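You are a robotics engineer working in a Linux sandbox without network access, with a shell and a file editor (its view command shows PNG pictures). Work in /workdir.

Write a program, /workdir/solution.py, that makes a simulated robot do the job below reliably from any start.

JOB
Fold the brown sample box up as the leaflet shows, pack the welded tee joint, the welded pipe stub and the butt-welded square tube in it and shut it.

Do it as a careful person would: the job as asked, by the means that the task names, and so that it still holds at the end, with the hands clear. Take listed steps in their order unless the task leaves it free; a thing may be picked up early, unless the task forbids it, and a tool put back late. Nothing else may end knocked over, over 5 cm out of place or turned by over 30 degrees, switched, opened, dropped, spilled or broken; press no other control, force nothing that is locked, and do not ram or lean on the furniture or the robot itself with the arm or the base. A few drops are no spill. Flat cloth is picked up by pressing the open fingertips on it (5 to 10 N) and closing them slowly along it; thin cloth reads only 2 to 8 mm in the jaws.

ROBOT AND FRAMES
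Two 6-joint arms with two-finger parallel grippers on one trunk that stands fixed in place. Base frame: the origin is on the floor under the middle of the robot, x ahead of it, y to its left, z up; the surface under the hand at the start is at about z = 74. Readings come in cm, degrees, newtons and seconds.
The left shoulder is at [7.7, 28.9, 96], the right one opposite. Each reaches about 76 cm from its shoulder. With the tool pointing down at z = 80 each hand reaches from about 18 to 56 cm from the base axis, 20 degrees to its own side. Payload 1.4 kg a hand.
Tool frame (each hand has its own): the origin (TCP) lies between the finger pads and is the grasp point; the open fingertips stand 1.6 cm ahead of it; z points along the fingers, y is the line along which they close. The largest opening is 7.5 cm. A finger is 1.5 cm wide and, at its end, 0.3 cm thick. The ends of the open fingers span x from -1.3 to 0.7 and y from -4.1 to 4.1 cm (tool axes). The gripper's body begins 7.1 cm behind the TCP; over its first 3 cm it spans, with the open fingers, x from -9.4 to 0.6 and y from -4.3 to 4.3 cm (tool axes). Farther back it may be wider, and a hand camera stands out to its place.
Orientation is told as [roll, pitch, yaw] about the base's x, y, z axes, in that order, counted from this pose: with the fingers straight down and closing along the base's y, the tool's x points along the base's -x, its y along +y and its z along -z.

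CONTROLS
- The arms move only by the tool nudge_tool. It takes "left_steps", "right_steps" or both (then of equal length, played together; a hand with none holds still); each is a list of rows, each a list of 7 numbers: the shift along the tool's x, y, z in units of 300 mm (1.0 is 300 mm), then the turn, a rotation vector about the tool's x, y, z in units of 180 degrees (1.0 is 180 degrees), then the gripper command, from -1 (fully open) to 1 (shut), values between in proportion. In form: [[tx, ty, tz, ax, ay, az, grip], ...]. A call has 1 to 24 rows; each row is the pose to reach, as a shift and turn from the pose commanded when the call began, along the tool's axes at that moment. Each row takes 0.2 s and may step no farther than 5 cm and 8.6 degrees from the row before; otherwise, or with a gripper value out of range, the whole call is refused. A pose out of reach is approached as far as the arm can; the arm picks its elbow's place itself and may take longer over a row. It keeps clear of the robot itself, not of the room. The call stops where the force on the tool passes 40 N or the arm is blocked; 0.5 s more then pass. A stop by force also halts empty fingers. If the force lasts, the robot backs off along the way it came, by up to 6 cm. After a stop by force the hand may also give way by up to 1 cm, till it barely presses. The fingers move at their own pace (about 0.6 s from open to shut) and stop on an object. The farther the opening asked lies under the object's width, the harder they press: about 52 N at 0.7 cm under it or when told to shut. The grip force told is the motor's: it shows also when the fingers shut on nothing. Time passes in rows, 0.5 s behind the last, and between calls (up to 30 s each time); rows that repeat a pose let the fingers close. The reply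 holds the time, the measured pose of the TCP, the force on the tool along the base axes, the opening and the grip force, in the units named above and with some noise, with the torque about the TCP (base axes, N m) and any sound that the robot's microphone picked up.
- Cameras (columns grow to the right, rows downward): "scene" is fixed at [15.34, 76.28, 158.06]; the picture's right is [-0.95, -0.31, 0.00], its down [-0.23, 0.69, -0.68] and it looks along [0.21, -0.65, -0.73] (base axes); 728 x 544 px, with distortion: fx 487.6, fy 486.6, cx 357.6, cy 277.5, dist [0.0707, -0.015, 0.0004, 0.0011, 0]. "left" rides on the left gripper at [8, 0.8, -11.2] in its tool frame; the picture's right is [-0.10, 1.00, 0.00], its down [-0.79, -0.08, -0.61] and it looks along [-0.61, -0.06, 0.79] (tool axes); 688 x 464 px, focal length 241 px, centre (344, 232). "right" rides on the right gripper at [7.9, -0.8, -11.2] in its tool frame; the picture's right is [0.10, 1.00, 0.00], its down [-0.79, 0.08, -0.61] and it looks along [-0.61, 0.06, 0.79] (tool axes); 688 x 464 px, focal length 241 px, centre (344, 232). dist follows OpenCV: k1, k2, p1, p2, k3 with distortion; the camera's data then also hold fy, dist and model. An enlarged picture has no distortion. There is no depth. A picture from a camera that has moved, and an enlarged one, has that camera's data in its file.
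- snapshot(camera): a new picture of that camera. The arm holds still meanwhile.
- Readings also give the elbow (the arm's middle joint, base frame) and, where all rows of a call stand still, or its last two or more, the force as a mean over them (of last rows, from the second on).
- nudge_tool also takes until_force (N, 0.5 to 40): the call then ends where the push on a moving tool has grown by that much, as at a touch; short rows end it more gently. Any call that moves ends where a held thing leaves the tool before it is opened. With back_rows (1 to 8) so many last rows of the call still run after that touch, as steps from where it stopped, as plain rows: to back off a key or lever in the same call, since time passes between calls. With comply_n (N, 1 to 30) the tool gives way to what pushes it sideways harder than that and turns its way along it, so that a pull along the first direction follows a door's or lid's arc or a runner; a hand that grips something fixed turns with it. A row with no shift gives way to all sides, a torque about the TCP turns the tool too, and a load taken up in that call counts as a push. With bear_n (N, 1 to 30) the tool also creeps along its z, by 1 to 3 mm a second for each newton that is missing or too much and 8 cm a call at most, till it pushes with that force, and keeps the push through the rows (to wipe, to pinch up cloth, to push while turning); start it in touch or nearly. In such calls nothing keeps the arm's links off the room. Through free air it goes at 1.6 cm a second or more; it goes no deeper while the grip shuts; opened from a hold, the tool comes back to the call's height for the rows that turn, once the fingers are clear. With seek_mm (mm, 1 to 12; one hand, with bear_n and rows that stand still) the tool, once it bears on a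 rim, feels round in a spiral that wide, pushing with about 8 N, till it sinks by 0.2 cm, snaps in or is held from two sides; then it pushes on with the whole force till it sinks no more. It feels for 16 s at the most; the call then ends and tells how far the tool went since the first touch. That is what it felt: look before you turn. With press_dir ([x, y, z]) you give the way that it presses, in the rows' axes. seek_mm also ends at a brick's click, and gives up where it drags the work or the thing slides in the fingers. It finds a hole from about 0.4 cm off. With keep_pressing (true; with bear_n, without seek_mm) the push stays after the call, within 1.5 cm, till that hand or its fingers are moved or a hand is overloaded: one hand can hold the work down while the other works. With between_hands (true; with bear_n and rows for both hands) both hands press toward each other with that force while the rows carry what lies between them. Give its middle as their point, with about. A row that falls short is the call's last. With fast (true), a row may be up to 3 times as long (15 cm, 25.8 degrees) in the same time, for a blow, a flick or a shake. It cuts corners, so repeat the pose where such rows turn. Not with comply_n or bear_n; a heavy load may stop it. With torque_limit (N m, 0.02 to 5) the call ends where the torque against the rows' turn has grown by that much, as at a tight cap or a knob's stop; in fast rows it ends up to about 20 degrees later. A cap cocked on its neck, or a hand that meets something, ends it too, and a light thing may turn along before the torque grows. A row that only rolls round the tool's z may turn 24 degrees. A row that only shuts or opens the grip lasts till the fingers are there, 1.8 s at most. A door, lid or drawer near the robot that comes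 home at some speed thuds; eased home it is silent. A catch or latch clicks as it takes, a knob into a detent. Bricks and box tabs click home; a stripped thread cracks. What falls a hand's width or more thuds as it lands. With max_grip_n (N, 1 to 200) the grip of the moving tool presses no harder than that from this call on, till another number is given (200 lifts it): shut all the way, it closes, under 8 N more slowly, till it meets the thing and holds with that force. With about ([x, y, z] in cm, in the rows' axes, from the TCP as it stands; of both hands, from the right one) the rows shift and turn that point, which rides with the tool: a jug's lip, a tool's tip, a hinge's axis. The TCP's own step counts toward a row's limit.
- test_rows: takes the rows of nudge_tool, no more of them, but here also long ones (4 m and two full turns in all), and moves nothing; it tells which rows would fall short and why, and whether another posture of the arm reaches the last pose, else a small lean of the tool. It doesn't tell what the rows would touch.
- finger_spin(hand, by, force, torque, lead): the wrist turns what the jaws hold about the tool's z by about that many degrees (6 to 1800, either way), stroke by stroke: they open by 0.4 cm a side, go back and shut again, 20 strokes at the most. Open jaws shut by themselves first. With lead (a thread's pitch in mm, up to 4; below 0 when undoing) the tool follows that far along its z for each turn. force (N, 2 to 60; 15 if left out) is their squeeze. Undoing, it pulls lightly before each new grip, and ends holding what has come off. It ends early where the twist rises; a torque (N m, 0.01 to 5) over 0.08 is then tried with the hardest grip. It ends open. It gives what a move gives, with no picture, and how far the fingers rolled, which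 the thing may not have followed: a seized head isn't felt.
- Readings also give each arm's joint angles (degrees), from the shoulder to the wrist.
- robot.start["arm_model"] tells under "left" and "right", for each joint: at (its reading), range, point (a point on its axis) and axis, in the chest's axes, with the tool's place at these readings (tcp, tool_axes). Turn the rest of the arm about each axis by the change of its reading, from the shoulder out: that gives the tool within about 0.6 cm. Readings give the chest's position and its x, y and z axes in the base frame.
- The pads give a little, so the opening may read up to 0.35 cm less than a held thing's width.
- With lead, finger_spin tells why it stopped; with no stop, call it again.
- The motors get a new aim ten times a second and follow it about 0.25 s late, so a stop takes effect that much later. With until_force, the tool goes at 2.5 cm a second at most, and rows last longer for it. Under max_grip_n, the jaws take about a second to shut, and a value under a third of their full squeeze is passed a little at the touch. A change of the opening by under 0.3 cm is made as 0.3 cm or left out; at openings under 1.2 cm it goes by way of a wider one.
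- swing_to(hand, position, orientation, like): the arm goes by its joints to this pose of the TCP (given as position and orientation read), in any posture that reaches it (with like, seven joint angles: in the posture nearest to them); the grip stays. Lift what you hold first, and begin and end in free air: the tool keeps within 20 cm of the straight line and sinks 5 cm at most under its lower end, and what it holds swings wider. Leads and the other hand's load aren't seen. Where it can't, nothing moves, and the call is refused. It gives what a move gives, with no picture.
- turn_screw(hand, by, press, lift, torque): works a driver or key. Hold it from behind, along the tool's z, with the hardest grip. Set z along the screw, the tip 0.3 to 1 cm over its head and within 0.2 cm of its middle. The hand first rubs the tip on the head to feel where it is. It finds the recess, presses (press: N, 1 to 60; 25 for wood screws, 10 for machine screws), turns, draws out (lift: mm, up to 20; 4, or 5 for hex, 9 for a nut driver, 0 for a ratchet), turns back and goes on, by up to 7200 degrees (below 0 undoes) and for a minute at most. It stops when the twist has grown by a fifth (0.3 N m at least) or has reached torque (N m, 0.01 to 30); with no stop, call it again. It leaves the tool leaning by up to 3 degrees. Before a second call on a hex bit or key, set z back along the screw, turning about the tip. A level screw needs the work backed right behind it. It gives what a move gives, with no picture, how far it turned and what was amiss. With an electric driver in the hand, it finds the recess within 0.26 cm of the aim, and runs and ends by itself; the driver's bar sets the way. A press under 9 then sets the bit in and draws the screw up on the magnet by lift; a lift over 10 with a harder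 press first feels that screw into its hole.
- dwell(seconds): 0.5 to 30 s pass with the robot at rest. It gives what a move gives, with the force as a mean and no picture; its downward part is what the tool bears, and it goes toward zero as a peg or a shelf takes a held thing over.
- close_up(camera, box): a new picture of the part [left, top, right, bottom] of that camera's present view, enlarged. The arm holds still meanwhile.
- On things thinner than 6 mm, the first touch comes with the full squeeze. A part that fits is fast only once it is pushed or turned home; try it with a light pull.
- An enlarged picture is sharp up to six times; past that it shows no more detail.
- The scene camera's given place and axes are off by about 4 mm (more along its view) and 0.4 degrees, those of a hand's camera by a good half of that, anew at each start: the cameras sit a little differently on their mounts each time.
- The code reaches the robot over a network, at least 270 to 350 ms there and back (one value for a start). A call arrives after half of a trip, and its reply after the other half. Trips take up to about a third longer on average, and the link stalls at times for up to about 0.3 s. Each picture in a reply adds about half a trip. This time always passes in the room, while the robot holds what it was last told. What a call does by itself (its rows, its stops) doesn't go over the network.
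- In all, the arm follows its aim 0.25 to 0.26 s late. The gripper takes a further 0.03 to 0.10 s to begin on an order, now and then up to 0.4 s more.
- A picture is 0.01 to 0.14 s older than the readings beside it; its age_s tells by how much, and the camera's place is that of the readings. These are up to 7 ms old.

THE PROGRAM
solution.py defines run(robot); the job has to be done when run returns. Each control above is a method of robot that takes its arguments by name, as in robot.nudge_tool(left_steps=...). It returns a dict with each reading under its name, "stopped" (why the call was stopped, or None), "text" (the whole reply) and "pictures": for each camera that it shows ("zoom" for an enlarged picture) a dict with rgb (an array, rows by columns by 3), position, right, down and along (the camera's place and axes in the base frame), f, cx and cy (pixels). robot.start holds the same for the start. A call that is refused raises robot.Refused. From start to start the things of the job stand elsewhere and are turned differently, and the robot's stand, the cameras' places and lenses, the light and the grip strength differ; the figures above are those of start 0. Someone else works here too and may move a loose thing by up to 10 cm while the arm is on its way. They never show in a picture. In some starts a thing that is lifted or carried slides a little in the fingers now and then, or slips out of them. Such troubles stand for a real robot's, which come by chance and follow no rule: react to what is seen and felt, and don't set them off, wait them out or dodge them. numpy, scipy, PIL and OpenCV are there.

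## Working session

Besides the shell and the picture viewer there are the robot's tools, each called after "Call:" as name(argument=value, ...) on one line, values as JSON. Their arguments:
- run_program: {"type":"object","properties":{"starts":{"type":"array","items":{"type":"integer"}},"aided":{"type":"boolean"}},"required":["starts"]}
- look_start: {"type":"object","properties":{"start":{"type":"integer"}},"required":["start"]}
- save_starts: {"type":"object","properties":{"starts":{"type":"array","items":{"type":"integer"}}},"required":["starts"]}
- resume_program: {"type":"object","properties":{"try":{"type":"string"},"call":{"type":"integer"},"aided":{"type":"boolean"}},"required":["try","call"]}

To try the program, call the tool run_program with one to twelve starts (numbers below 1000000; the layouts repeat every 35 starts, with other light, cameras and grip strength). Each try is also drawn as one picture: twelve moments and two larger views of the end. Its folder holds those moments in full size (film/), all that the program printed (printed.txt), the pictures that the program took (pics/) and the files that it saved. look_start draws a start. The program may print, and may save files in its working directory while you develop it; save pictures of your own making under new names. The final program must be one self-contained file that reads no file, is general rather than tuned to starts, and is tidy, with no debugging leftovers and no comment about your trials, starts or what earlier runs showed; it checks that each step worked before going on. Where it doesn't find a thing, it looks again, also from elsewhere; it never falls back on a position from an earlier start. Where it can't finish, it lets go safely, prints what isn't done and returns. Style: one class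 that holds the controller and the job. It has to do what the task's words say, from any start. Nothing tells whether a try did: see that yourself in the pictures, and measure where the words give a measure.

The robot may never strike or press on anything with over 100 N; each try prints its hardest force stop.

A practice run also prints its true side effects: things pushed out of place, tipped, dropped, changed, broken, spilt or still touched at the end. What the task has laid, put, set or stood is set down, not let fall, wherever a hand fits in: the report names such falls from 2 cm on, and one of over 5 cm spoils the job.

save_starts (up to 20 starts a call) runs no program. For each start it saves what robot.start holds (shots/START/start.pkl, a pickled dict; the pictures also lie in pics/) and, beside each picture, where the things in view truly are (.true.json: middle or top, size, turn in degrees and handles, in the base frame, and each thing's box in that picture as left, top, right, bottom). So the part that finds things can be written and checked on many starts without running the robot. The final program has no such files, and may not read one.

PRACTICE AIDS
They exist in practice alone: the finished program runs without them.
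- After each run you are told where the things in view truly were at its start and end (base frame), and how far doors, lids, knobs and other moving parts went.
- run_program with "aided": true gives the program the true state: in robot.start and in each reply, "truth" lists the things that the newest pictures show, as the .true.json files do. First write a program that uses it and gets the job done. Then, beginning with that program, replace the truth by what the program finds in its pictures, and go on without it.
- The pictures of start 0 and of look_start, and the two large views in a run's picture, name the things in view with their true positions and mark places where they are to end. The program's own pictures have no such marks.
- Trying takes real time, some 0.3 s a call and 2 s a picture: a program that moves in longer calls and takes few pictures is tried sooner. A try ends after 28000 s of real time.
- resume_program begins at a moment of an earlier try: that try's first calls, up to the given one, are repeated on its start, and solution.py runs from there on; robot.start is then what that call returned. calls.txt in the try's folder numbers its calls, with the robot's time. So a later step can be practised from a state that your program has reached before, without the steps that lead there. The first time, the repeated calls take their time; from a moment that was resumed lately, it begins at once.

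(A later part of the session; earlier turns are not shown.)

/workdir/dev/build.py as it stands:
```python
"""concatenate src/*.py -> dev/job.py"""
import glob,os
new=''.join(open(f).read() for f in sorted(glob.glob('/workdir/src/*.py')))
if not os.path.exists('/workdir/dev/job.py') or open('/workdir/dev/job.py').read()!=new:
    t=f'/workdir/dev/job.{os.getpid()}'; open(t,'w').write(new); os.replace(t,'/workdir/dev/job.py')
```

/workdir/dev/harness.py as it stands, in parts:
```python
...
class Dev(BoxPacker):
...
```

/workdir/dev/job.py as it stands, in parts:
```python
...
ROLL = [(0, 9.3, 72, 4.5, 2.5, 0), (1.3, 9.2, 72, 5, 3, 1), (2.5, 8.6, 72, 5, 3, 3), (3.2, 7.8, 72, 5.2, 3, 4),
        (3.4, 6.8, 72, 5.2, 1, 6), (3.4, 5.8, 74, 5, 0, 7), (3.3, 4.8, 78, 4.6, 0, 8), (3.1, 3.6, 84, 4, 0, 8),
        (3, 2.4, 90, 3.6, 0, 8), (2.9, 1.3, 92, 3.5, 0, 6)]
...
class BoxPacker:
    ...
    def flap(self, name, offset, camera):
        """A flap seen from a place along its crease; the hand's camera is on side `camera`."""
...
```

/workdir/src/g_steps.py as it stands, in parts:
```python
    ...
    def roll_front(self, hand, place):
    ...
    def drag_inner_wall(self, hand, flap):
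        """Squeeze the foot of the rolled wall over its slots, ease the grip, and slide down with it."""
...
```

Call:
resume_program(try="101_start47", call=238, aided=true)

```text
start 47: the program ran to its end; ended at 714 s after 60 calls; force stops 0; side effects: none; picture: runs/102_start47/film.png
truly, at the start (base frame, cm): brown sample box middle [40.8, 12.8, 74.1], turned -10.0 degrees; welded tee joint middle [42.1, -14.3, 75.3], turned 132.0 degrees; brown sample box inside top [40.8, 12.9, 74.3], turned -10.0 degrees; welded pipe stub middle [45.4, -24.5, 75.3], turned -77.0 degrees; butt-welded square tube middle [60.8, -10.2, 75.2], turned 28.0 degrees; brown sample box left front ear middle [26.2, 4.0, 74.1], turned to -0.0 degrees (shut 90.0, open 0.0); brown sample box left side middle [28.2, 15.1, 74.1], turned to 0.0 degrees (shut 90.0, open 0.0); brown sample box front wall middle [38.7, 1.6, 74.1], turned to -0.0 degrees (shut 90.0, open 0.0); brown sample box wall top middle [38.2, -1.3, 74.1], turned to -0.0 degrees (shut 90.0, open 0.0); brown sample box inner wall middle [37.7, -4.2, 74.1], turned to -0.0 degrees (shut 90.0, open 0.0); brown sample box left back ear middle [30.2, 26.1, 74.1], turned to 0.0 degrees (shut 90.0, open 0.0); brown sample box back wall middle [42.8, 23.9, 74.1], turned to -0.0 degrees (shut 90.0, open 0.0); brown sample box right front ear middle [51.4, -0.6, 74.1], turned to -0.0 degrees (shut 90.0, open 0.0); brown sample box right side middle [53.4, 10.5, 74.1], turned to 0.0 degrees (shut 90.0, open 0.0); brown sample box right back ear middle [55.4, 21.6, 74.1], turned to 0.0 degrees (shut 90.0, open 0.0); brown sample box left lid wing middle [33.2, 37.0, 74.1], turned to 0.0 degrees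 (shut 90.0, open 0.0)
truly, at the end (base frame, cm): brown sample box middle [40.8, 15.5, 74.1], turned -16.0 degrees; welded tee joint middle [36.3, -30.5, 75.3], turned 180.0 degrees; brown sample box inside top [40.9, 15.7, 74.3], turned -16.0 degrees; welded pipe stub middle [45.4, -24.5, 75.3], turned -77.0 degrees; butt-welded square tube middle [35.4, -18.8, 75.2], turned 0.0 degrees; brown sample box left front ear middle [28.8, 7.9, 77.3], turned to 38.7 degrees (shut 90.0, open 0.0); brown sample box inner wall middle [37.0, 2.1, 78.3], turned to 61.2 degrees (shut 90.0, open 0.0); brown sample box front wall middle [37.8, 4.7, 74.7], turned to 12.6 degrees (shut 90.0, open 0.0); brown sample box wall top middle [37.0, 1.9, 75.5], turned to 25.6 degrees (shut 90.0, open 0.0); brown sample box left side middle [30.0, 18.6, 76.6], turned to 66.3 degrees (shut 90.0, open 0.0); brown sample box right front ear middle [45.8, 5.5, 77.1], turned to 90.3 degrees (shut 90.0, open 0.0); brown sample box left back ear middle [34.8, 25.7, 77.8], turned to 92.7 degrees (shut 90.0, open 0.0); brown sample box right side middle [50.8, 12.7, 76.8], turned to 84.0 degrees (shut 90.0, open 0.0); brown sample box right back ear middle [50.3, 21.5, 77.1], turned to 89.7 degrees (shut 90.0, open 0.0); brown sample box back wall middle [43.9, 26.4, 74.2], turned to 0.1 degrees (shut 90.0, open 0.0); brown sample box lid middle [46.8, 36.8, 74.2], turned to -0.1 degrees (shut 90.0, open 0.0)
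truly, parts that move: brown sample box left front ear turns from 90 (shut) to 0 (open) degrees: -0 at the start, -7.5 to 151.5 on the way, 38.7 at the end; brown sample box left side turns from 90 (shut) to 0 (open) degrees: 0 at the start, 0 to 139.3 on the way, 66.3 at the end; brown sample box front wall turns from 90 (shut) to 0 (open) degrees: -0 at the start, -0.1 to 92 on the way, 12.6 at the end; brown sample box wall top turns from 90 (shut) to 0 (open) degrees: -0 at the start, -0.1 to 59.9 on the way, 25.6 at the end; brown sample box inner wall turns from 90 (shut) to 0 (open) degrees: -0 at the start, -0.7 to 130.4 on the way, 61.2 at the end; brown sample box left back ear turns from 90 (shut) to 0 (open) degrees: 0 at the start, -7.5 to 155.7 on the way, 92.7 at the end; brown sample box back wall turns from 90 (shut) to 0 (open) degrees: -0 at the start, -0.4 to 1.6 on the way, 0.1 at the end; brown sample box right front ear turns from 90 (shut) to 0 (open) degrees: -0 at the start, -8.9 to 151.7 on the way, 90.3 at the end
  1 15] tips [-5.4 -8.   0.5] [-5.4 -9.   0.6] z[-0.02 -0.1  -0.99] 0 T: FW=90 WT=60 IW=120 LS=88 LFE=90 RS=88 RFE=90 |40.8,15.5,-16
[258] 1 200 0 w2.97 g1 F[-2 -5  2] tips [-5.1 -6.1  1.6] [-5.1 -9.1  2. ] z[-0.01 -0.12 -0.99] 0 T: FW=90 WT=48 IW=111 LS=87 LFE=90 RS=87 RFE=90 |40.8,15.5,-16
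[264] press w0.00 g44 F[-1 -1 19] tips [-5.7 -7.8  5.6] [-5.7 -7.8  5.6] z[-0.01 -0.   -1.  ] 0 T: FW=56 WT=37 IW=84 LS=90 LFE=95 RS=90 RFE=92 |40.8,15.5,-16
[267] 2 200 2 w0.31 g58 F[-1 -2  2] tips [-5.1 -8.2  2.2] [-5.1 -8.5  2.2] z[-0.  -0.1 -1. ] 0 T: FW=22 WT=52 IW=122 LS=88 LFE=91 RS=84 RFE=90 |40.8,15.5,-16 tilt 1 z74.3
[268] 1 20 12 w0.40 g22 F[ 0 -3 12] tips [-5.4 -8.2  1.4] [-5.4 -8.6  1.4] z[-0.04 -0.09 -0.99] 0 T: FW=19 WT=52 IW=125 LS=91 LFE=90 RS=84 RFE=90 |40.8,15.5,-16
[269] 1 12 18 w0.40 g13 F[ 0 -1 16] tips [-5.4 -8.2  1. ] [-5.4 -8.6  1.1] z[-0.04 -0.09 -1.  ] 0 T: FW=19 WT=52 IW=128 LS=92 LFE=89 RS=84 RFE=90 |40.8,15.5,-16
[270] 1 7 18 w0.44 g8 F[ 0 -2 17] tips [-5.4 -8.2  0.8] [-5.4 -8.7  0.8] z[-0.03 -0.09 -1.  ] 0 T: FW=17 WT=52 IW=130 LS=92 LFE=89 RS=84 RFE=90 |40.8,15.5,-16
[271] 1 200 0 w3.04 g0 F[-1 -1  2] tips [-5.  -5.9  1.4] [-5.  -8.9  1.7] z[-0.   -0.12 -0.99] 0 T: FW=15 WT=49 IW=126 LS=82 LFE=90 RS=84 RFE=90 |40.8,15.5,-16
[277] press w0.00 g40 F[2 3 7] tips [ -7.4 -10.2   0.6] [ -7.4 -10.2   0.6] z[-0.09 -0.09 -0.99] 0 T: WT=26 IW=62 LS=70 LFE=20 RS=84 RFE=90 |40.8,15.5,-16
[280] 2 200 2 w0.00 g41 F[ 1  1 -1] tips [-5.4 -9.7  1.2] [-5.4 -9.7  1.2] z[-0.02 -0.15 -0.99] 0 T: FW=15 WT=26 IW=62 LS=69 LFE=45 RS=84 RFE=90 |40.8,15.5,-16
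[281] 1 20 12 w0.00 g41 F[ 1  1 11] tips [-5.6 -9.8  0.5] [-5.6 -9.8  0.5] z[-0.02 -0.15 -0.99] 0 T: WT=26 IW=62 LS=69 LFE=36 RS=84 RFE=90 |40.8,15.5,-16
[282] 1 12 18 w0.00 g41 F[ 0  2 16] tips [-5.6 -9.8  0.5] [-5.6 -9.8  0.5] z[-0.02 -0.15 -0.99] 0 T: WT=26 IW=62 LS=69 LFE=36 RS=84 RFE=90 |40.8,15.5,-16
[283] 1 7 18 w0.00 g40 F[ 0  2 16] tips [-5.6 -9.8  0.5] [-5.6 -9.8  0.5] z[-0.02 -0.15 -0.99] 0 T: WT=26 IW=62 LS=69 LFE=36 RS=84 RFE=90 |40.8,15.5,-16
[284] 1 200 0 w3.01 g0 F[-5 -8  1] tips [-5.  -6.5  0.7] [-5.  -9.5  1.1] z[-0.   -0.14 -0.99] 0 T: FW=13 WT=26 IW=62 LS=69 LFE=48 RS=84 RFE=90 |40.8,15.5,-16
[290] press w0.00 g42 F[2 3 7] tips [ -7.8 -13.    0.6] [ -7.8 -13.    0.6] z[-0.1  -0.13 -0.99] 0 T: WT=26 IW=61 LS=66 LFE=12 RS=84 RFE=90 |40.8,15.5,-16
[298] look [237, 0] [-0.   0.1  0.8] FW+46 WT+10 IW-39 LFE+51 RBE+4 BAD
[298] front  T: FW=13 WT=26 IW=61 LS=66 LFE=39 RS=84 RFE=90 |40.8,15.5,-16
```

```bash
cd /workdir; head -24 runs/102_start47/printed.txt | cut -c1-200 | sed 's/|.*//'
cat > solution.py <<'E'
import sys; sys.path.insert(0,'/workdir/dev')
from harness import *
import harness; harness.FIX=False
def run(robot):
    job.ROLL[:]=[(0, 9.3, 72, 4.5, 2, 0), (1.3, 9.2, 72, 5, 2.5, 1), (2.4, 8.6, 72, 5, 2, 3), (2.9, 7.8, 72, 5.2, 1.5, 4),
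        (2.9, 6.8, 72, 5.2, -.5, 6), (2.8, 5.8, 74, 5, -1, 7), (2.8, 4.8, 78, 4.6, -1, 8), (2.9, 3.6, 84, 4, 0, 8),
        (3, 2.4, 90, 3.6, 0, 8), (2.9, 1.3, 92, 3.5, 0, 6)]
    b=Dev(robot,('101_start47',238)); b.show=('FW','WT','IW','LS','RS','LFE','RFE')
    b.roll_front('right',(-5,-1))
    b.drag_inner_wall('right',b.flap('front wall',-5,-1))
E
```

```text
[240] r w2.97 g0 F[-1 -1  0] tips [ -5.  -16.1   7. ] [ -5.  -18.9   6.1] z[-0.    0.31 -0.95] [-0.02 -0.05 -0.1 ] T: FW=46 WT=7 IW=4 LS=82 LFE=90 RS=84 RFE=91 
[241] r w3.96 g0 F[-1 -2 -1] tips [ -4.9 -11.3   9. ] [ -4.9 -15.    7.8] z[-0.    0.31 -0.95] [-0.05  0.02 -0.09] T: FW=71 WT=8 IW=5 LS=82 LFE=90 RS=84 RFE=91 
[242] r w4.53 g0 F[-2 -3  0] tips [-5.1 -7.9  9.9] [ -5.  -12.2   8.4] z[-0.    0.34 -0.94] [-0.13 -0.48 -0.39] T: FW=90 WT=9 IW=5 LS=82 LFE=91 RS=84 RFE=91 
[243] r w4.53 g0 F[1 1 0] tips [-5.  -7.8  9.9] [ -4.9 -12.1   8.3] z[ 0.    0.35 -0.94] [-0.28 -1.02 -0.68] T: FW=90 WT=10 IW=6 LS=82 LFE=91 RS=84 RFE=91 
[244] r w4.53 g0 F[1 1 1] tips [-4.9 -8.   9.8] [ -4.9 -12.3   8.1] z[ 0.01  0.36 -0.93] [-0.43 -1.41 -0.89] T: FW=90 WT=10 IW=6 LS=82 LFE=90 RS=84 RFE=91 
[245] r w5.02 g0 F[ 0 -3  1] tips [-5.1 -7.6  9.5] [ -5.  -12.3   7.7] z[ 0.    0.36 -0.93] [-0.34 -1.26 -1.02] T: FW=90 WT=12 IW=8 LS=82 LFE=91 RS=84 RFE=91 
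[246] r w5.02 g0 F[-1 -4  4] tips [-5.  -6.6  8.7] [ -5.  -11.3   7. ] z[ 0.    0.34 -0.94] [-0.23 -0.94 -1.  ] T: FW=92 WT=21 IW=14 LS=82 LFE=102 RS=84 RFE=106 
[247] r w5.04 g0 F[-2 -4  5] tips [-5.1 -5.6  7.8] [ -5.  -10.3   6.1] z[-0.    0.35 -0.94] [-0.17 -0.89 -0.91] T: FW=92 WT=40 IW=16 LS=82 LFE=104 RS=84 RFE=107 
[248] r w5.06 g2 F[-1 -1  6] tips [-4.9 -5.3  6.9] [ -4.9 -10.1   5.2] z[ 0.    0.34 -0.94] [-0.21 -0.87 -0.91] T: FW=92 WT=53 IW=18 LS=82 LFE=100 RS=84 RFE=103 
[249] r w5.06 g2 F[ 0 -1  8] tips [-5.  -5.3  5.9] [ -4.9 -10.1   4.4] z[-0.    0.31 -0.95] [-0.21 -0.8  -0.88] T: FW=91 WT=50 IW=40 LS=82 LFE=99 RS=84 RFE=100 
[250] r w4.75 g0 F[-3 -5 12] tips [-4.9 -5.4  5.3] [ -4.9 -10.    4.2] z[-0.    0.24 -0.97] [-0.23 -0.7  -1.11] T: FW=91 WT=45 IW=58 LS=83 LFE=97 RS=84 RFE=98 
[251] r w4.03 g1 F[0 0 5] tips [-5.2 -5.4  2.4] [-5.1 -9.4  1.8] z[-0.01  0.14 -0.99] [-0.15 -0.82 -0.18] T: FW=89 WT=49 IW=93 LS=86 LFE=90 RS=86 RFE=90 
[252] r w3.74 g1 F[-1 -2  5] tips [-5.3 -5.6  1.8] [-5.2 -9.4  1.7] z[-0.02  0.03 -1.  ] [ 0.05 -0.83  0.  ] T: FW=89 WT=49 IW=100 LS=86 LFE=89 RS=86 RFE=89 
[253] r w3.45 g1 F[-1  1  2] tips [-5.1 -5.6  0.6] [-5.  -9.1  0.6] z[-0.02 -0.   -1.  ] [ 0.08 -0.94  0.  ] T: FW=89 WT=47 IW=104 LS=86 LFE=90 RS=86 RFE=90 
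[254] 2 200 2 w0.90 g58 F[0 1 0] tips [-5.2 -8.   1.3] [-5.2 -8.9  1.4] z[-0.02 -0.1  -0.99] 0 T: FW=90 WT=58 IW=122 LS=88 LFE=90 RS=88 RFE=90 
[255] 1 20 12 w1.03 g25 F[-1 -2 11] tips [-5.3 -8.   0.7] [-5.3 -9.   0.8] z[-0.02 -0.1  -0.99] 0 T: FW=90 WT=59 IW=120 LS=88 LFE=90 RS=88 RFE=90 
[256] 1 12 18 w1.06 g13 F[ 0 -1 14] tips [-5.4 -8.   0.5] [-5.4 -9.   0.6] z[-0.02 -0.1  -0.99] 0 T: FW=90 WT=60 IW=120 LS=88 LFE=90 RS=88 RFE=90 
[257] 1 7 18 w1.08 g7 F[ 0  1 15] tips [-5.4 -8.   0.5] [-5.4 -9.   0.6] z[-0.02 -0.1  -0.99] 0 T: FW=90 WT=60 IW=120 LS=88 LFE=90 RS=88 RFE=90 
[258] 1 200 0 w2.97 g1 F[-2 -5  2] tips [-5.1 -6.1  1.6] [-5.1 -9.1  2. ] z[-0.01 -0.12 -0.99] 0 T: FW=90 WT=48 IW=111 LS=87 LFE=90 RS=87 RFE=90 
[264] press w0.00 g44 F[-1 -1 19] tips [-5.7 -7.8  5.6] [-5.7 -7.8  5.6] z[-0.01 -0.   -1.  ] 0 T: FW=56 WT=37 IW=84 LS=90 LFE=95 RS=90 RFE=92 
[267] 2 200 2 w0.31 g58 F[-1 -2  2] tips [-5.1 -8.2  2.2] [-5.1 -8.5  2.2] z[-0.  -0.1 -1. ] 0 T: FW=22 WT=52 IW=122 LS=88 LFE=91 RS=84 RFE=90 
[268] 1 20 12 w0.40 g22 F[ 0 -3 12] tips [-5.4 -8.2  1.4] [-5.4 -8.6  1.4] z[-0.04 -0.09 -0.99] 0 T: FW=19 WT=52 IW=125 LS=91 LFE=90 RS=84 RFE=90 
[269] 1 12 18 w0.40 g13 F[ 0 -1 16] tips [-5.4 -8.2  1. ] [-5.4 -8.6  1.1] z[-0.04 -0.09 -1.  ] 0 T: FW=19 WT=52 IW=128 LS=92 LFE=89 RS=84 RFE=90 
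[270] 1 7 18 w0.44 g8 F[ 0 -2 17] tips [-5.4 -8.2  0.8] [-5.4 -8.7  0.8] z[-0.03 -0.09 -1.  ] 0 T: FW=17 WT=52 IW=130 LS=92 LFE=89 RS=84 RFE=90 
```

Call:
resume_program(try="101_start47", call=238, aided=true)

```text
start 47: the program ran to its end; ended at 631 s after 18 calls; force stops 0; side effects: sample box is still touched; picture: runs/103_start47/film.png
truly, at the start (base frame, cm): brown sample box middle [40.8, 12.8, 74.1], turned -10.0 degrees; welded tee joint middle [42.1, -14.3, 75.3], turned 132.0 degrees; brown sample box inside top [40.8, 12.9, 74.3], turned -10.0 degrees; welded pipe stub middle [45.4, -24.5, 75.3], turned -77.0 degrees; butt-welded square tube middle [60.8, -10.2, 75.2], turned 28.0 degrees; brown sample box left front ear middle [26.2, 4.0, 74.1], turned to -0.0 degrees (shut 90.0, open 0.0); brown sample box left side middle [28.2, 15.1, 74.1], turned to 0.0 degrees (shut 90.0, open 0.0); brown sample box front wall middle [38.7, 1.6, 74.1], turned to -0.0 degrees (shut 90.0, open 0.0); brown sample box wall top middle [38.2, -1.3, 74.1], turned to -0.0 degrees (shut 90.0, open 0.0); brown sample box inner wall middle [37.7, -4.2, 74.1], turned to -0.0 degrees (shut 90.0, open 0.0); brown sample box left back ear middle [30.2, 26.1, 74.1], turned to 0.0 degrees (shut 90.0, open 0.0); brown sample box back wall middle [42.8, 23.9, 74.1], turned to -0.0 degrees (shut 90.0, open 0.0); brown sample box right front ear middle [51.4, -0.6, 74.1], turned to -0.0 degrees (shut 90.0, open 0.0); brown sample box right side middle [53.4, 10.5, 74.1], turned to 0.0 degrees (shut 90.0, open 0.0); brown sample box right back ear middle [55.4, 21.6, 74.1], turned to 0.0 degrees (shut 90.0, open 0.0); brown sample box left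 lid wing middle [33.2, 37.0, 74.1], turned to 0.0 degrees (shut 90.0, open 0.0)
truly, at the end (base frame, cm): brown sample box middle [40.8, 15.5, 74.1], turned -16.0 degrees; welded tee joint middle [36.3, -30.5, 75.3], turned 180.0 degrees; brown sample box inside top [40.9, 15.7, 74.3], turned -16.0 degrees; butt-welded square tube middle [35.4, -18.8, 75.2], turned 0.0 degrees; brown sample box left front ear middle [31.5, 9.5, 76.9], turned to 89.6 degrees (shut 90.0, open 0.0); brown sample box inner wall middle [38.6, 7.9, 77.0], turned to 99.8 degrees (shut 90.0, open 0.0); brown sample box front wall middle [38.4, 7.2, 76.8], turned to 89.6 degrees (shut 90.0, open 0.0); brown sample box wall top middle [38.5, 7.5, 79.5], turned to 79.3 degrees (shut 90.0, open 0.0); brown sample box left back ear middle [36.1, 25.4, 76.9], turned to 92.7 degrees (shut 90.0, open 0.0); brown sample box left side middle [31.0, 18.3, 76.8], turned to 88.7 degrees (shut 90.0, open 0.0); brown sample box back wall middle [43.9, 26.4, 74.2], turned to 0.1 degrees (shut 90.0, open 0.0); brown sample box right back ear middle [50.0, 21.5, 76.8], turned to 90.8 degrees (shut 90.0, open 0.0); brown sample box right front ear middle [45.5, 5.5, 76.8], turned to 89.6 degrees (shut 90.0, open 0.0); brown sample box right side middle [50.6, 12.7, 76.8], turned to 89.5 degrees (shut 90.0, open 0.0); brown sample box lid middle [46.9, 36.8, 74.2], turned to -0.1 degrees (shut 90.0, open 0.0); brown sample box left lid wing middle [35.7, 40.4, 74.2], turned to 0.0 degrees (shut 90.0, open 0.0)
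truly, parts that move: brown sample box left front ear turns from 90 (shut) to 0 (open) degrees: -0 at the start, -0 to 101.9 on the way, 89.6 at the end; brown sample box left side turns from 90 (shut) to 0 (open) degrees: 0 at the start, 0 to 90 on the way, 88.7 at the end; brown sample box front wall turns from 90 (shut) to 0 (open) degrees: -0 at the start, -0 to 91.8 on the way, 89.6 at the end; brown sample box wall top turns from 90 (shut) to 0 (open) degrees: -0 at the start, -0 to 97.1 on the way, 79.3 at the end; brown sample box inner wall turns from 90 (shut) to 0 (open) degrees: -0 at the start, -0 to 112.2 on the way, 99.8 at the end; brown sample box left back ear turns from 90 (shut) to 0 (open) degrees: 0 at the start, 0 to 92.8 on the way, 92.7 at the end; brown sample box back wall turns from 90 (shut) to 0 (open) degrees: -0 at the start, -0 to 1.3 on the way, 0.1 at the end; brown sample box right front ear turns from 90 (shut) to 0 (open) degrees: -0 at the start, -0 to 105.7 on the way, 89.6 at the end
12.6   8.2] z[ 0.    0.32 -0.95] [-0.07 -0.23 -0.23] T: FW=88 WT=9 IW=5 LS=82 LFE=90 RS=84 RFE=91 |40.8,15.4,-15
[243] r w5.10 g0 F[ 0 -3  2] tips [-5.1 -7.2  9.5] [ -5.1 -12.    7.8] z[-0.    0.32 -0.95] [-0.03 -0.32 -0.31] T: FW=91 WT=15 IW=10 LS=82 LFE=92 RS=84 RFE=93 |40.8,15.4,-15
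[244] r w5.10 g0 F[-2 -3  4] tips [-5.1 -6.4  9. ] [ -5.1 -11.2   7.3] z[-0.    0.32 -0.95] [ 0.06 -0.22 -0.45] T: FW=92 WT=22 IW=15 LS=82 LFE=102 RS=84 RFE=106 |40.8,15.4,-15
[245] r w5.13 g1 F[-1 -3  5] tips [-5.  -5.7  8.2] [ -5.  -10.5   6.5] z[-0.    0.32 -0.95] [ 0.05 -0.29 -0.61] T: FW=92 WT=36 IW=16 LS=82 LFE=102 RS=84 RFE=106 |40.8,15.4,-15
[246] r w5.15 g2 F[0 0 6] tips [-4.8 -5.5  7. ] [ -4.8 -10.4   5.3] z[ 0.    0.33 -0.94] [-0.11 -0.44 -0.63] T: FW=91 WT=54 IW=16 LS=82 LFE=98 RS=84 RFE=97 |40.8,15.4,-15
[247] r w5.15 g2 F[1 2 7] tips [-4.9 -5.4  6.2] [ -4.8 -10.3   4.5] z[ 0.    0.31 -0.95] [-0.27 -0.68 -0.76] T: FW=90 WT=65 IW=18 LS=85 LFE=98 RS=85 RFE=98 |40.8,15.4,-15
[248] r w4.62 g2 F[1 2 8] tips [-5.1 -5.9  4.8] [ -5.  -10.4   3.7] z[ 0.    0.24 -0.97] [-0.21 -0.64 -0.67] T: FW=84 WT=90 IW=21 LS=90 LFE=90 RS=90 RFE=89 |40.8,15.4,-15
[249] r w4.07 g2 F[0 1 4] tips [-5.1 -5.9  2.5] [-5.1 -9.9  2. ] z[-0.01  0.13 -0.99] [-0.1  -0.55  0.  ] T: FW=88 WT=96 IW=48 LS=90 LFE=90 RS=90 RFE=90 |40.8,15.4,-15
[250] r w3.50 g1 F[ 0 -1  3] tips [-5.3 -5.7  1.5] [-5.2 -9.2  1.4] z[-0.01  0.02 -1.  ] [ 0.09 -0.57  0.  ] T: FW=89 WT=97 IW=54 LS=90 LFE=90 RS=90 RFE=90 |40.8,15.4,-15
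[251] r w3.50 g2 F[0 1 3] tips [-5.1 -5.7  1.2] [-5.1 -9.2  1.3] z[-0.02 -0.01 -1.  ] [ 0.19 -0.6   0.  ] T: FW=89 WT=97 IW=56 LS=90 LFE=90 RS=90 RFE=90 |40.8,15.4,-15
[252] 2 200 2 w0.90 g58 F[1 1 0] tips [-5.3 -7.9  1.5] [-5.3 -8.8  1.6] z[-0.02 -0.09 -1.  ] 0 T: FW=90 WT=68 IW=112 LS=89 LFE=90 RS=90 RFE=90 |40.8,15.5,-16 tilt 1 z74.3
[253] 1 20 12 w1.01 g24 F[-3 -3 11] tips [-5.4 -8.   1. ] [-5.4 -9.   1.1] z[-0.03 -0.09 -1.  ] 0 T: FW=90 WT=70 IW=110 LS=89 LFE=90 RS=90 RFE=90 |40.8,15.5,-16
[254] 1 12 18 w1.03 g13 F[-1 -1 15] tips [-5.5 -7.9  0.7] [-5.5 -8.9  0.8] z[-0.03 -0.09 -1.  ] 0 T: FW=90 WT=79 IW=101 LS=89 LFE=90 RS=90 RFE=90 |40.8,15.5,-16
NOTE 255 heard: click, click
[255] 1 7 18 w1.08 g8 F[ 0 -1 16] tips [-5.5 -7.9  0.5] [-5.5 -9.   0.6] z[-0.03 -0.09 -1.  ] 2 T: FW=90 WT=79 IW=101 LS=89 LFE=90 RS=90 RFE=90 |40.8,15.5,-16
[256] 1 200 0 w2.97 g0 F[-1 -3 -2] tips [-5.1 -6.6  0.8] [-5.1 -9.5  1.2] z[-0.   -0.14 -0.99] 2 T: FW=90 WT=79 IW=100 LS=89 LFE=90 RS=90 RFE=90 |40.8,15.5,-16
```

```bash
cd /workdir; cat runs/103_start47/printed.txt | cut -c1-200 | sed 's/|.*//'
```

```text
[240] r w2.97 g0 F[-1 -2  0] tips [ -5.  -16.1   7. ] [ -5.  -18.9   6.1] z[ 0.    0.31 -0.95] [-0.02 -0.03 -0.1 ] T: FW=46 WT=7 IW=4 LS=82 LFE=90 RS=84 RFE=91 
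[241] r w3.96 g0 F[ 0 -2  0] tips [ -4.9 -11.1   9. ] [ -4.9 -14.9   7.8] z[-0.    0.32 -0.95] [-0.08 -0.03 -0.1 ] T: FW=72 WT=8 IW=5 LS=82 LFE=90 RS=84 RFE=91 
[242] r w4.53 g0 F[-2 -3  0] tips [-5.1 -8.4  9.6] [ -5.1 -12.6   8.2] z[ 0.    0.32 -0.95] [-0.07 -0.23 -0.23] T: FW=88 WT=9 IW=5 LS=82 LFE=90 RS=84 RFE=91 
[243] r w5.10 g0 F[ 0 -3  2] tips [-5.1 -7.2  9.5] [ -5.1 -12.    7.8] z[-0.    0.32 -0.95] [-0.03 -0.32 -0.31] T: FW=91 WT=15 IW=10 LS=82 LFE=92 RS=84 RFE=93 
[244] r w5.10 g0 F[-2 -3  4] tips [-5.1 -6.4  9. ] [ -5.1 -11.2   7.3] z[-0.    0.32 -0.95] [ 0.06 -0.22 -0.45] T: FW=92 WT=22 IW=15 LS=82 LFE=102 RS=84 RFE=106 
[245] r w5.13 g1 F[-1 -3  5] tips [-5.  -5.7  8.2] [ -5.  -10.5   6.5] z[-0.    0.32 -0.95] [ 0.05 -0.29 -0.61] T: FW=92 WT=36 IW=16 LS=82 LFE=102 RS=84 RFE=106 
[246] r w5.15 g2 F[0 0 6] tips [-4.8 -5.5  7. ] [ -4.8 -10.4   5.3] z[ 0.    0.33 -0.94] [-0.11 -0.44 -0.63] T: FW=91 WT=54 IW=16 LS=82 LFE=98 RS=84 RFE=97 
[247] r w5.15 g2 F[1 2 7] tips [-4.9 -5.4  6.2] [ -4.8 -10.3   4.5] z[ 0.    0.31 -0.95] [-0.27 -0.68 -0.76] T: FW=90 WT=65 IW=18 LS=85 LFE=98 RS=85 RFE=98 
[248] r w4.62 g2 F[1 2 8] tips [-5.1 -5.9  4.8] [ -5.  -10.4   3.7] z[ 0.    0.24 -0.97] [-0.21 -0.64 -0.67] T: FW=84 WT=90 IW=21 LS=90 LFE=90 RS=90 RFE=89 
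[249] r w4.07 g2 F[0 1 4] tips [-5.1 -5.9  2.5] [-5.1 -9.9  2. ] z[-0.01  0.13 -0.99] [-0.1  -0.55  0.  ] T: FW=88 WT=96 IW=48 LS=90 LFE=90 RS=90 RFE=90 
[250] r w3.50 g1 F[ 0 -1  3] tips [-5.3 -5.7  1.5] [-5.2 -9.2  1.4] z[-0.01  0.02 -1.  ] [ 0.09 -0.57  0.  ] T: FW=89 WT=97 IW=54 LS=90 LFE=90 RS=90 RFE=90 
[251] r w3.50 g2 F[0 1 3] tips [-5.1 -5.7  1.2] [-5.1 -9.2  1.3] z[-0.02 -0.01 -1.  ] [ 0.19 -0.6   0.  ] T: FW=89 WT=97 IW=56 LS=90 LFE=90 RS=90 RFE=90 
[252] 2 200 2 w0.90 g58 F[1 1 0] tips [-5.3 -7.9  1.5] [-5.3 -8.8  1.6] z[-0.02 -0.09 -1.  ] 0 T: FW=90 WT=68 IW=112 LS=89 LFE=90 RS=90 RFE=90 
[253] 1 20 12 w1.01 g24 F[-3 -3 11] tips [-5.4 -8.   1. ] [-5.4 -9.   1.1] z[-0.03 -0.09 -1.  ] 0 T: FW=90 WT=70 IW=110 LS=89 LFE=90 RS=90 RFE=90 
[254] 1 12 18 w1.03 g13 F[-1 -1 15] tips [-5.5 -7.9  0.7] [-5.5 -8.9  0.8] z[-0.03 -0.09 -1.  ] 0 T: FW=90 WT=79 IW=101 LS=89 LFE=90 RS=90 RFE=90 
NOTE 255 heard: click, click
[255] 1 7 18 w1.08 g8 F[ 0 -1 16] tips [-5.5 -7.9  0.5] [-5.5 -9.   0.6] z[-0.03 -0.09 -1.  ] 2 T: FW=90 WT=79 IW=101 LS=89 LFE=90 RS=90 RFE=90 
[256] 1 200 0 w2.97 g0 F[-1 -3 -2] tips [-5.1 -6.6  0.8] [-5.1 -9.5  1.2] z[-0.   -0.14 -0.99] 2 T: FW=90 WT=79 IW=100 LS=89 LFE=90 RS=90 RFE=90 
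```

```bash
cd /workdir; cat > solution.py <<'E'
import sys; sys.path.insert(0,'/workdir/dev')
from harness import *
import harness; harness.FIX=False
def run(robot):
    job.ROLL[:]=[(0, 9.1, 72, 4.5, 2, 0), (1.2, 8.9, 72, 5, 2.5, 1), (2.1, 8.3, 72, 5, 2, 3), (2.5, 7.6, 72, 5, 1, 4),
        (2.5, 6.8, 72, 5, -1.5, 6), (2.4, 5.8, 74, 5, -1.5, 7), (2.6, 4.8, 78, 4.6, -1, 8), (2.9, 3.6, 84, 4, 0, 8),
        (3, 2.4, 90, 3.6, 0, 8), (2.9, 1.6, 92, 3.5, 0, 5)]
    b=Dev(robot,('101_start47',238)); b.show=('FW','WT','IW','LS','RS','LFE','RFE')
    b.roll_front('right',(-5,-1))
    b.drag_inner_wall('right',b.flap('front wall',-5,-1))
E
```

```text
(no output)
```

Call:
resume_program(try="101_start47", call=238, aided=true)

```text
start 47: the program ran to its end; ended at 639 s after 25 calls; force stops 1, the hardest at 40 N; side effects: sample box front is still touched; sample box inner is still touched; picture: runs/104_start47/film.png
truly, at the start (base frame, cm): brown sample box middle [40.8, 12.8, 74.1], turned -10.0 degrees; welded tee joint middle [42.1, -14.3, 75.3], turned 132.0 degrees; brown sample box inside top [40.8, 12.9, 74.3], turned -10.0 degrees; welded pipe stub middle [45.4, -24.5, 75.3], turned -77.0 degrees; butt-welded square tube middle [60.8, -10.2, 75.2], turned 28.0 degrees; brown sample box left front ear middle [26.2, 4.0, 74.1], turned to -0.0 degrees (shut 90.0, open 0.0); brown sample box left side middle [28.2, 15.1, 74.1], turned to 0.0 degrees (shut 90.0, open 0.0); brown sample box front wall middle [38.7, 1.6, 74.1], turned to -0.0 degrees (shut 90.0, open 0.0); brown sample box wall top middle [38.2, -1.3, 74.1], turned to -0.0 degrees (shut 90.0, open 0.0); brown sample box inner wall middle [37.7, -4.2, 74.1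], turned to -0.0 degrees (shut 90.0, open 0.0); brown sample box left back ear middle [30.2, 26.1, 74.1], turned to 0.0 degrees (shut 90.0, open 0.0); brown sample box back wall middle [42.8, 23.9, 74.1], turned to -0.0 degrees (shut 90.0, open 0.0); brown sample box right front ear middle [51.4, -0.6, 74.1], turned to -0.0 degrees (shut 90.0, open 0.0); brown sample box right side middle [53.4, 10.5, 74.1], turned to 0.0 degrees (shut 90.0, open 0.0); brown sample box right back ear middle [55.4, 21.6, 74.1], turned to 0.0 degrees (shut 90.0, open 0.0); brown sample box left lid wing middle [33.2, 37.0, 74.1], turned to 0.0 degrees (shut 90.0, open 0.0)
truly, at the end (base frame, cm): brown sample box middle [40.8, 15.2, 74.2], turned -15.0 degrees; welded tee joint middle [36.3, -30.5, 75.3], turned 180.0 degrees; brown sample box inside top [40.8, 15.3, 74.3], turned -15.0 degrees; butt-welded square tube middle [35.4, -18.8, 75.2], turned 0.0 degrees; brown sample box left front ear middle [31.5, 9.0, 76.9], turned to 89.5 degrees (shut 90.0, open 0.0); brown sample box inner wall middle [38.9, 8.1, 77.3], turned to 98.0 degrees (shut 90.0, open 0.0); brown sample box front wall middle [38.5, 6.8, 76.8], turned to 88.8 degrees (shut 90.0, open 0.0); brown sample box wall top middle [38.6, 7.0, 79.6], turned to 64.9 degrees (shut 90.0, open 0.0); brown sample box left back ear middle [35.9, 25.0, 76.9], turned to 92.3 degrees (shut 90.0, open 0.0); brown sample box left side middle [30.9, 17.9, 76.8], turned to 87.6 degrees (shut 90.0, open 0.0); brown sample box back wall middle [43.8, 26.1, 74.2], turned to 0.0 degrees (shut 90.0, open 0.0); brown sample box right back ear middle [50.0, 21.2, 76.9], turned to 91.1 degrees (shut 90.0, open 0.0); brown sample box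 right front ear middle [45.7, 5.2, 76.9], turned to 89.5 degrees (shut 90.0, open 0.0); brown sample box right side middle [50.7, 12.5, 76.8], turned to 87.6 degrees (shut 90.0, open 0.0); brown sample box lid middle [46.6, 36.5, 74.2], turned to -0.0 degrees (shut 90.0, open 0.0); brown sample box left lid wing middle [35.3, 39.9, 74.2], turned to 0.3 degrees (shut 90.0, open 0.0)
truly, parts that move: brown sample box left front ear turns from 90 (shut) to 0 (open) degrees: -0 at the start, -0 to 102 on the way, 89.5 at the end; brown sample box left side turns from 90 (shut) to 0 (open) degrees: 0 at the start, 0 to 88.4 on the way, 87.6 at the end; brown sample box front wall turns from 90 (shut) to 0 (open) degrees: -0 at the start, -0 to 91.8 on the way, 88.8 at the end; brown sample box wall top turns from 90 (shut) to 0 (open) degrees: -0 at the start, -0 to 81.9 on the way, 64.9 at the end; brown sample box inner wall turns from 90 (shut) to 0 (open) degrees: -0 at the start, -0 to 111.1 on the way, 98 at the end; brown sample box left back ear turns from 90 (shut) to 0 (open) degrees: 0 at the start, 0 to 92.8 on the way, 92.3 at the end; brown sample box back wall turns from 90 (shut) to 0 (open) degrees: -0 at the start, -0 to 2.6 on the way, 0 at the end; brown sample box right front ear turns from 90 (shut) to 0 (open) degrees: -0 at the start, -0 to 105.8 on the way, 89.5 at the end
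-4.9 -6.3  5.8] [ -5.  -11.    4.9] z[ 0.02  0.19 -0.98] [-0.08  0.79 -2.21] T: FW=92 WT=59 IW=30 LS=84 LFE=102 RS=84 RFE=103 |40.8,15.4,-15
[250] r w4.73 g0 F[-5 -7 22] tips [-5.  -6.3  5.7] [ -5.1 -10.9   4.9] z[ 0.02  0.19 -0.98] [-0.02  0.97 -2.76] T: FW=92 WT=60 IW=32 LS=84 LFE=102 RS=84 RFE=103 |40.8,15.4,-15
[251] r w3.94 g0 F[-6 -8 26] tips [-4.9 -6.2  5.6] [ -5.  -10.2   5.4] z[ 0.03  0.07 -1.  ] [ 0.02  1.29 -3.5 ] T: FW=91 WT=60 IW=34 LS=85 LFE=102 RS=85 RFE=103 |40.9,15.4,-15
[252] r w3.92 g0 F[ -6 -10  27] tips [-5.  -6.3  5.2] [ -5.1 -10.2   5. ] z[ 0.03  0.05 -1.  ] [ 0.12  1.66 -3.5 ] T: FW=91 WT=60 IW=38 LS=85 LFE=101 RS=86 RFE=103 |40.9,15.4,-15
[253] r w3.92 g0 F[-6 -8 27] tips [-5.  -6.3  5.2] [ -5.1 -10.2   5.1] z[ 0.03  0.04 -1.  ] [ 0.23  2.   -3.5 ] T: FW=91 WT=60 IW=41 LS=86 LFE=101 RS=86 RFE=102 |40.9,15.4,-15
STOPPED 254 stopped in row 2 (right hand): the force on the tool passed its limit 
[254] r w3.76 g4 F[2 1 0] tips [-5.1 -5.1  0.7] [-5.2 -8.8  0.4] z[ 0.01  0.06 -1.  ] [ 0.2   1.63 -2.18] T: FW=88 WT=82 IW=66 LS=88 LFE=89 RS=88 RFE=89 |40.9,15.2,-16
[255] r w3.61 g7 F[-2 -4  9] tips [-5.3 -4.9  0.6] [-5.4 -8.5  0.8] z[-0.01 -0.06 -1.  ] [ 0.29  1.07 -1.37] T: FW=90 WT=79 IW=72 LS=88 LFE=92 RS=88 RFE=92 |41.0,15.6,-16
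[256] r w3.61 g6 F[2 2 7] tips [-5.3 -5.   0.6] [-5.3 -8.6  0.8] z[-0.   -0.05 -1.  ] [ 0.33  0.52 -0.58] T: FW=90 WT=79 IW=72 LS=88 LFE=92 RS=88 RFE=92 |41.0,15.6,-16
STOPPED 257 stopped in row 2 (right hand): the held thing left the tool; the comma
[258] r w3.52 g1 F[-4 -6  5] tips [-5.  -5.2  0.6] [-5.  -8.7  0.7] z[-0.   -0.04 -1.  ] [0.24 0.14 0.  ] T: FW=88 WT=79 IW=73 LS=88 LFE=90 RS=88 RFE=90 |41.0,15.7,-16
[259] 2 200 2 w0.86 g58 F[3 3 0] tips [-5.  -7.6  1.6] [-5.  -8.4  1.7] z[-0.   -0.08 -1.  ] 0 T: FW=90 WT=69 IW=111 LS=88 LFE=90 RS=88 RFE=90 |41.0,15.9,-16 tilt 3 z74.5
[260] 1 20 12 w0.99 g25 F[-1 -4 11] tips [-5.3 -7.7  0.6] [-5.3 -8.7  0.7] z[-0.01 -0.09 -1.  ] 0 T: FW=90 WT=70 IW=110 LS=88 LFE=90 RS=88 RFE=90 |40.9,15.8,-16
[261] 1 12 18 w1.01 g13 F[ 0 -2 16] tips [-5.3 -7.8  0.5] [-5.3 -8.8  0.6] z[-0.01 -0.09 -1.  ] 0 T: FW=90 WT=71 IW=110 LS=88 LFE=90 RS=88 RFE=90 |40.9,15.8,-16
[262] 1 7 18 w1.03 g6 F[ 0  1 15] tips [-5.3 -7.8  0.5] [-5.3 -8.8  0.6] z[-0.01 -0.09 -1.  ] 0 T: FW=90 WT=71 IW=109 LS=88 LFE=90 RS=88 RFE=90 |40.9,15.8,-16
[263] 1 200 0 w3.04 g1 F[ 0 -1  1] tips [-5.1 -6.7  0.9] [-5.1 -9.7  1.3] z[-0.01 -0.14 -0.99] 0 T: FW=89 WT=65 IW=98 LS=88 LFE=90 RS=88 RFE=90 |40.8,15.2,-15
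```

```bash
cd /workdir; cat runs/104_start47/printed.txt | cut -c1-200 | sed 's/|.*//' | head -16
```

```text
[240] r w2.97 g0 F[ 0 -2  0] tips [ -5.  -16.1   7. ] [ -5.  -19.    6.1] z[ 0.    0.31 -0.95] [-0.   -0.01 -0.09] T: FW=46 WT=7 IW=4 LS=82 LFE=90 RS=84 RFE=91 
[241] r w3.96 g0 F[-1 -2  0] tips [ -4.9 -11.2   9.1] [ -4.9 -14.9   7.8] z[-0.    0.31 -0.95] [-0.04  0.   -0.11] T: FW=72 WT=8 IW=4 LS=82 LFE=90 RS=84 RFE=91 
[242] r w4.53 g0 F[ 0 -2  0] tips [-5.  -8.2  9.5] [ -5.  -12.5   8. ] z[ 0.01  0.33 -0.94] [-0.12 -0.28 -0.26] T: FW=89 WT=9 IW=5 LS=82 LFE=90 RS=84 RFE=91 
[243] r w5.02 g0 F[-1 -4  2] tips [-5.  -7.3  9.3] [ -5.  -12.1   7.6] z[ 0.    0.33 -0.94] [-0.12 -0.35 -0.44] T: FW=91 WT=14 IW=9 LS=82 LFE=92 RS=84 RFE=92 
[244] r w5.02 g0 F[-2 -3  4] tips [-5.  -6.6  8.7] [ -5.  -11.3   7.1] z[ 0.    0.33 -0.95] [-0.1  -0.34 -0.64] T: FW=92 WT=22 IW=14 LS=82 LFE=102 RS=84 RFE=106 
[245] r w5.04 g1 F[-1 -2  6] tips [-4.9 -6.2  8. ] [ -4.9 -10.9   6.3] z[ 0.01  0.33 -0.94] [-0.14 -0.31 -0.79] T: FW=92 WT=34 IW=15 LS=82 LFE=102 RS=84 RFE=106 
[246] r w5.06 g2 F[1 0 8] tips [-4.8 -6.7  6.8] [ -4.8 -11.5   5.2] z[ 0.01  0.31 -0.95] [-0.17  0.12 -0.65] T: FW=92 WT=48 IW=14 LS=82 LFE=101 RS=84 RFE=105 
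[247] r w5.04 g1 F[-1 -2 11] tips [-4.9 -6.5  6.3] [ -5.  -11.4   5. ] z[ 0.    0.27 -0.96] [-0.16  0.33 -0.92] T: FW=92 WT=57 IW=17 LS=82 LFE=102 RS=84 RFE=104 
[248] r w4.73 g0 F[-2 -4 15] tips [-5.  -6.3  6. ] [ -5. -11.   5.] z[ 0.02  0.2  -0.98] [-0.1   0.56 -1.61] T: FW=92 WT=59 IW=27 LS=84 LFE=102 RS=84 RFE=103 
[249] r w4.73 g0 F[-4 -7 20] tips [-4.9 -6.3  5.8] [ -5.  -11.    4.9] z[ 0.02  0.19 -0.98] [-0.08  0.79 -2.21] T: FW=92 WT=59 IW=30 LS=84 LFE=102 RS=84 RFE=103 
[250] r w4.73 g0 F[-5 -7 22] tips [-5.  -6.3  5.7] [ -5.1 -10.9   4.9] z[ 0.02  0.19 -0.98] [-0.02  0.97 -2.76] T: FW=92 WT=60 IW=32 LS=84 LFE=102 RS=84 RFE=103 
[251] r w3.94 g0 F[-6 -8 26] tips [-4.9 -6.2  5.6] [ -5.  -10.2   5.4] z[ 0.03  0.07 -1.  ] [ 0.02  1.29 -3.5 ] T: FW=91 WT=60 IW=34 LS=85 LFE=102 RS=85 RFE=103 
[252] r w3.92 g0 F[ -6 -10  27] tips [-5.  -6.3  5.2] [ -5.1 -10.2   5. ] z[ 0.03  0.05 -1.  ] [ 0.12  1.66 -3.5 ] T: FW=91 WT=60 IW=38 LS=85 LFE=101 RS=86 RFE=103 
[253] r w3.92 g0 F[-6 -8 27] tips [-5.  -6.3  5.2] [ -5.1 -10.2   5.1] z[ 0.03  0.04 -1.  ] [ 0.23  2.   -3.5 ] T: FW=91 WT=60 IW=41 LS=86 LFE=101 RS=86 RFE=102 
STOPPED 254 stopped in row 2 (right hand): the force on the tool passed its limit 
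[254] r w3.76 g4 F[2 1 0] tips [-5.1 -5.1  0.7] [-5.2 -8.8  0.4] z[ 0.01  0.06 -1.  ] [ 0.2   1.63 -2.18] T: FW=88 WT=82 IW=66 LS=88 LFE=89 RS=88 RFE=89 
```

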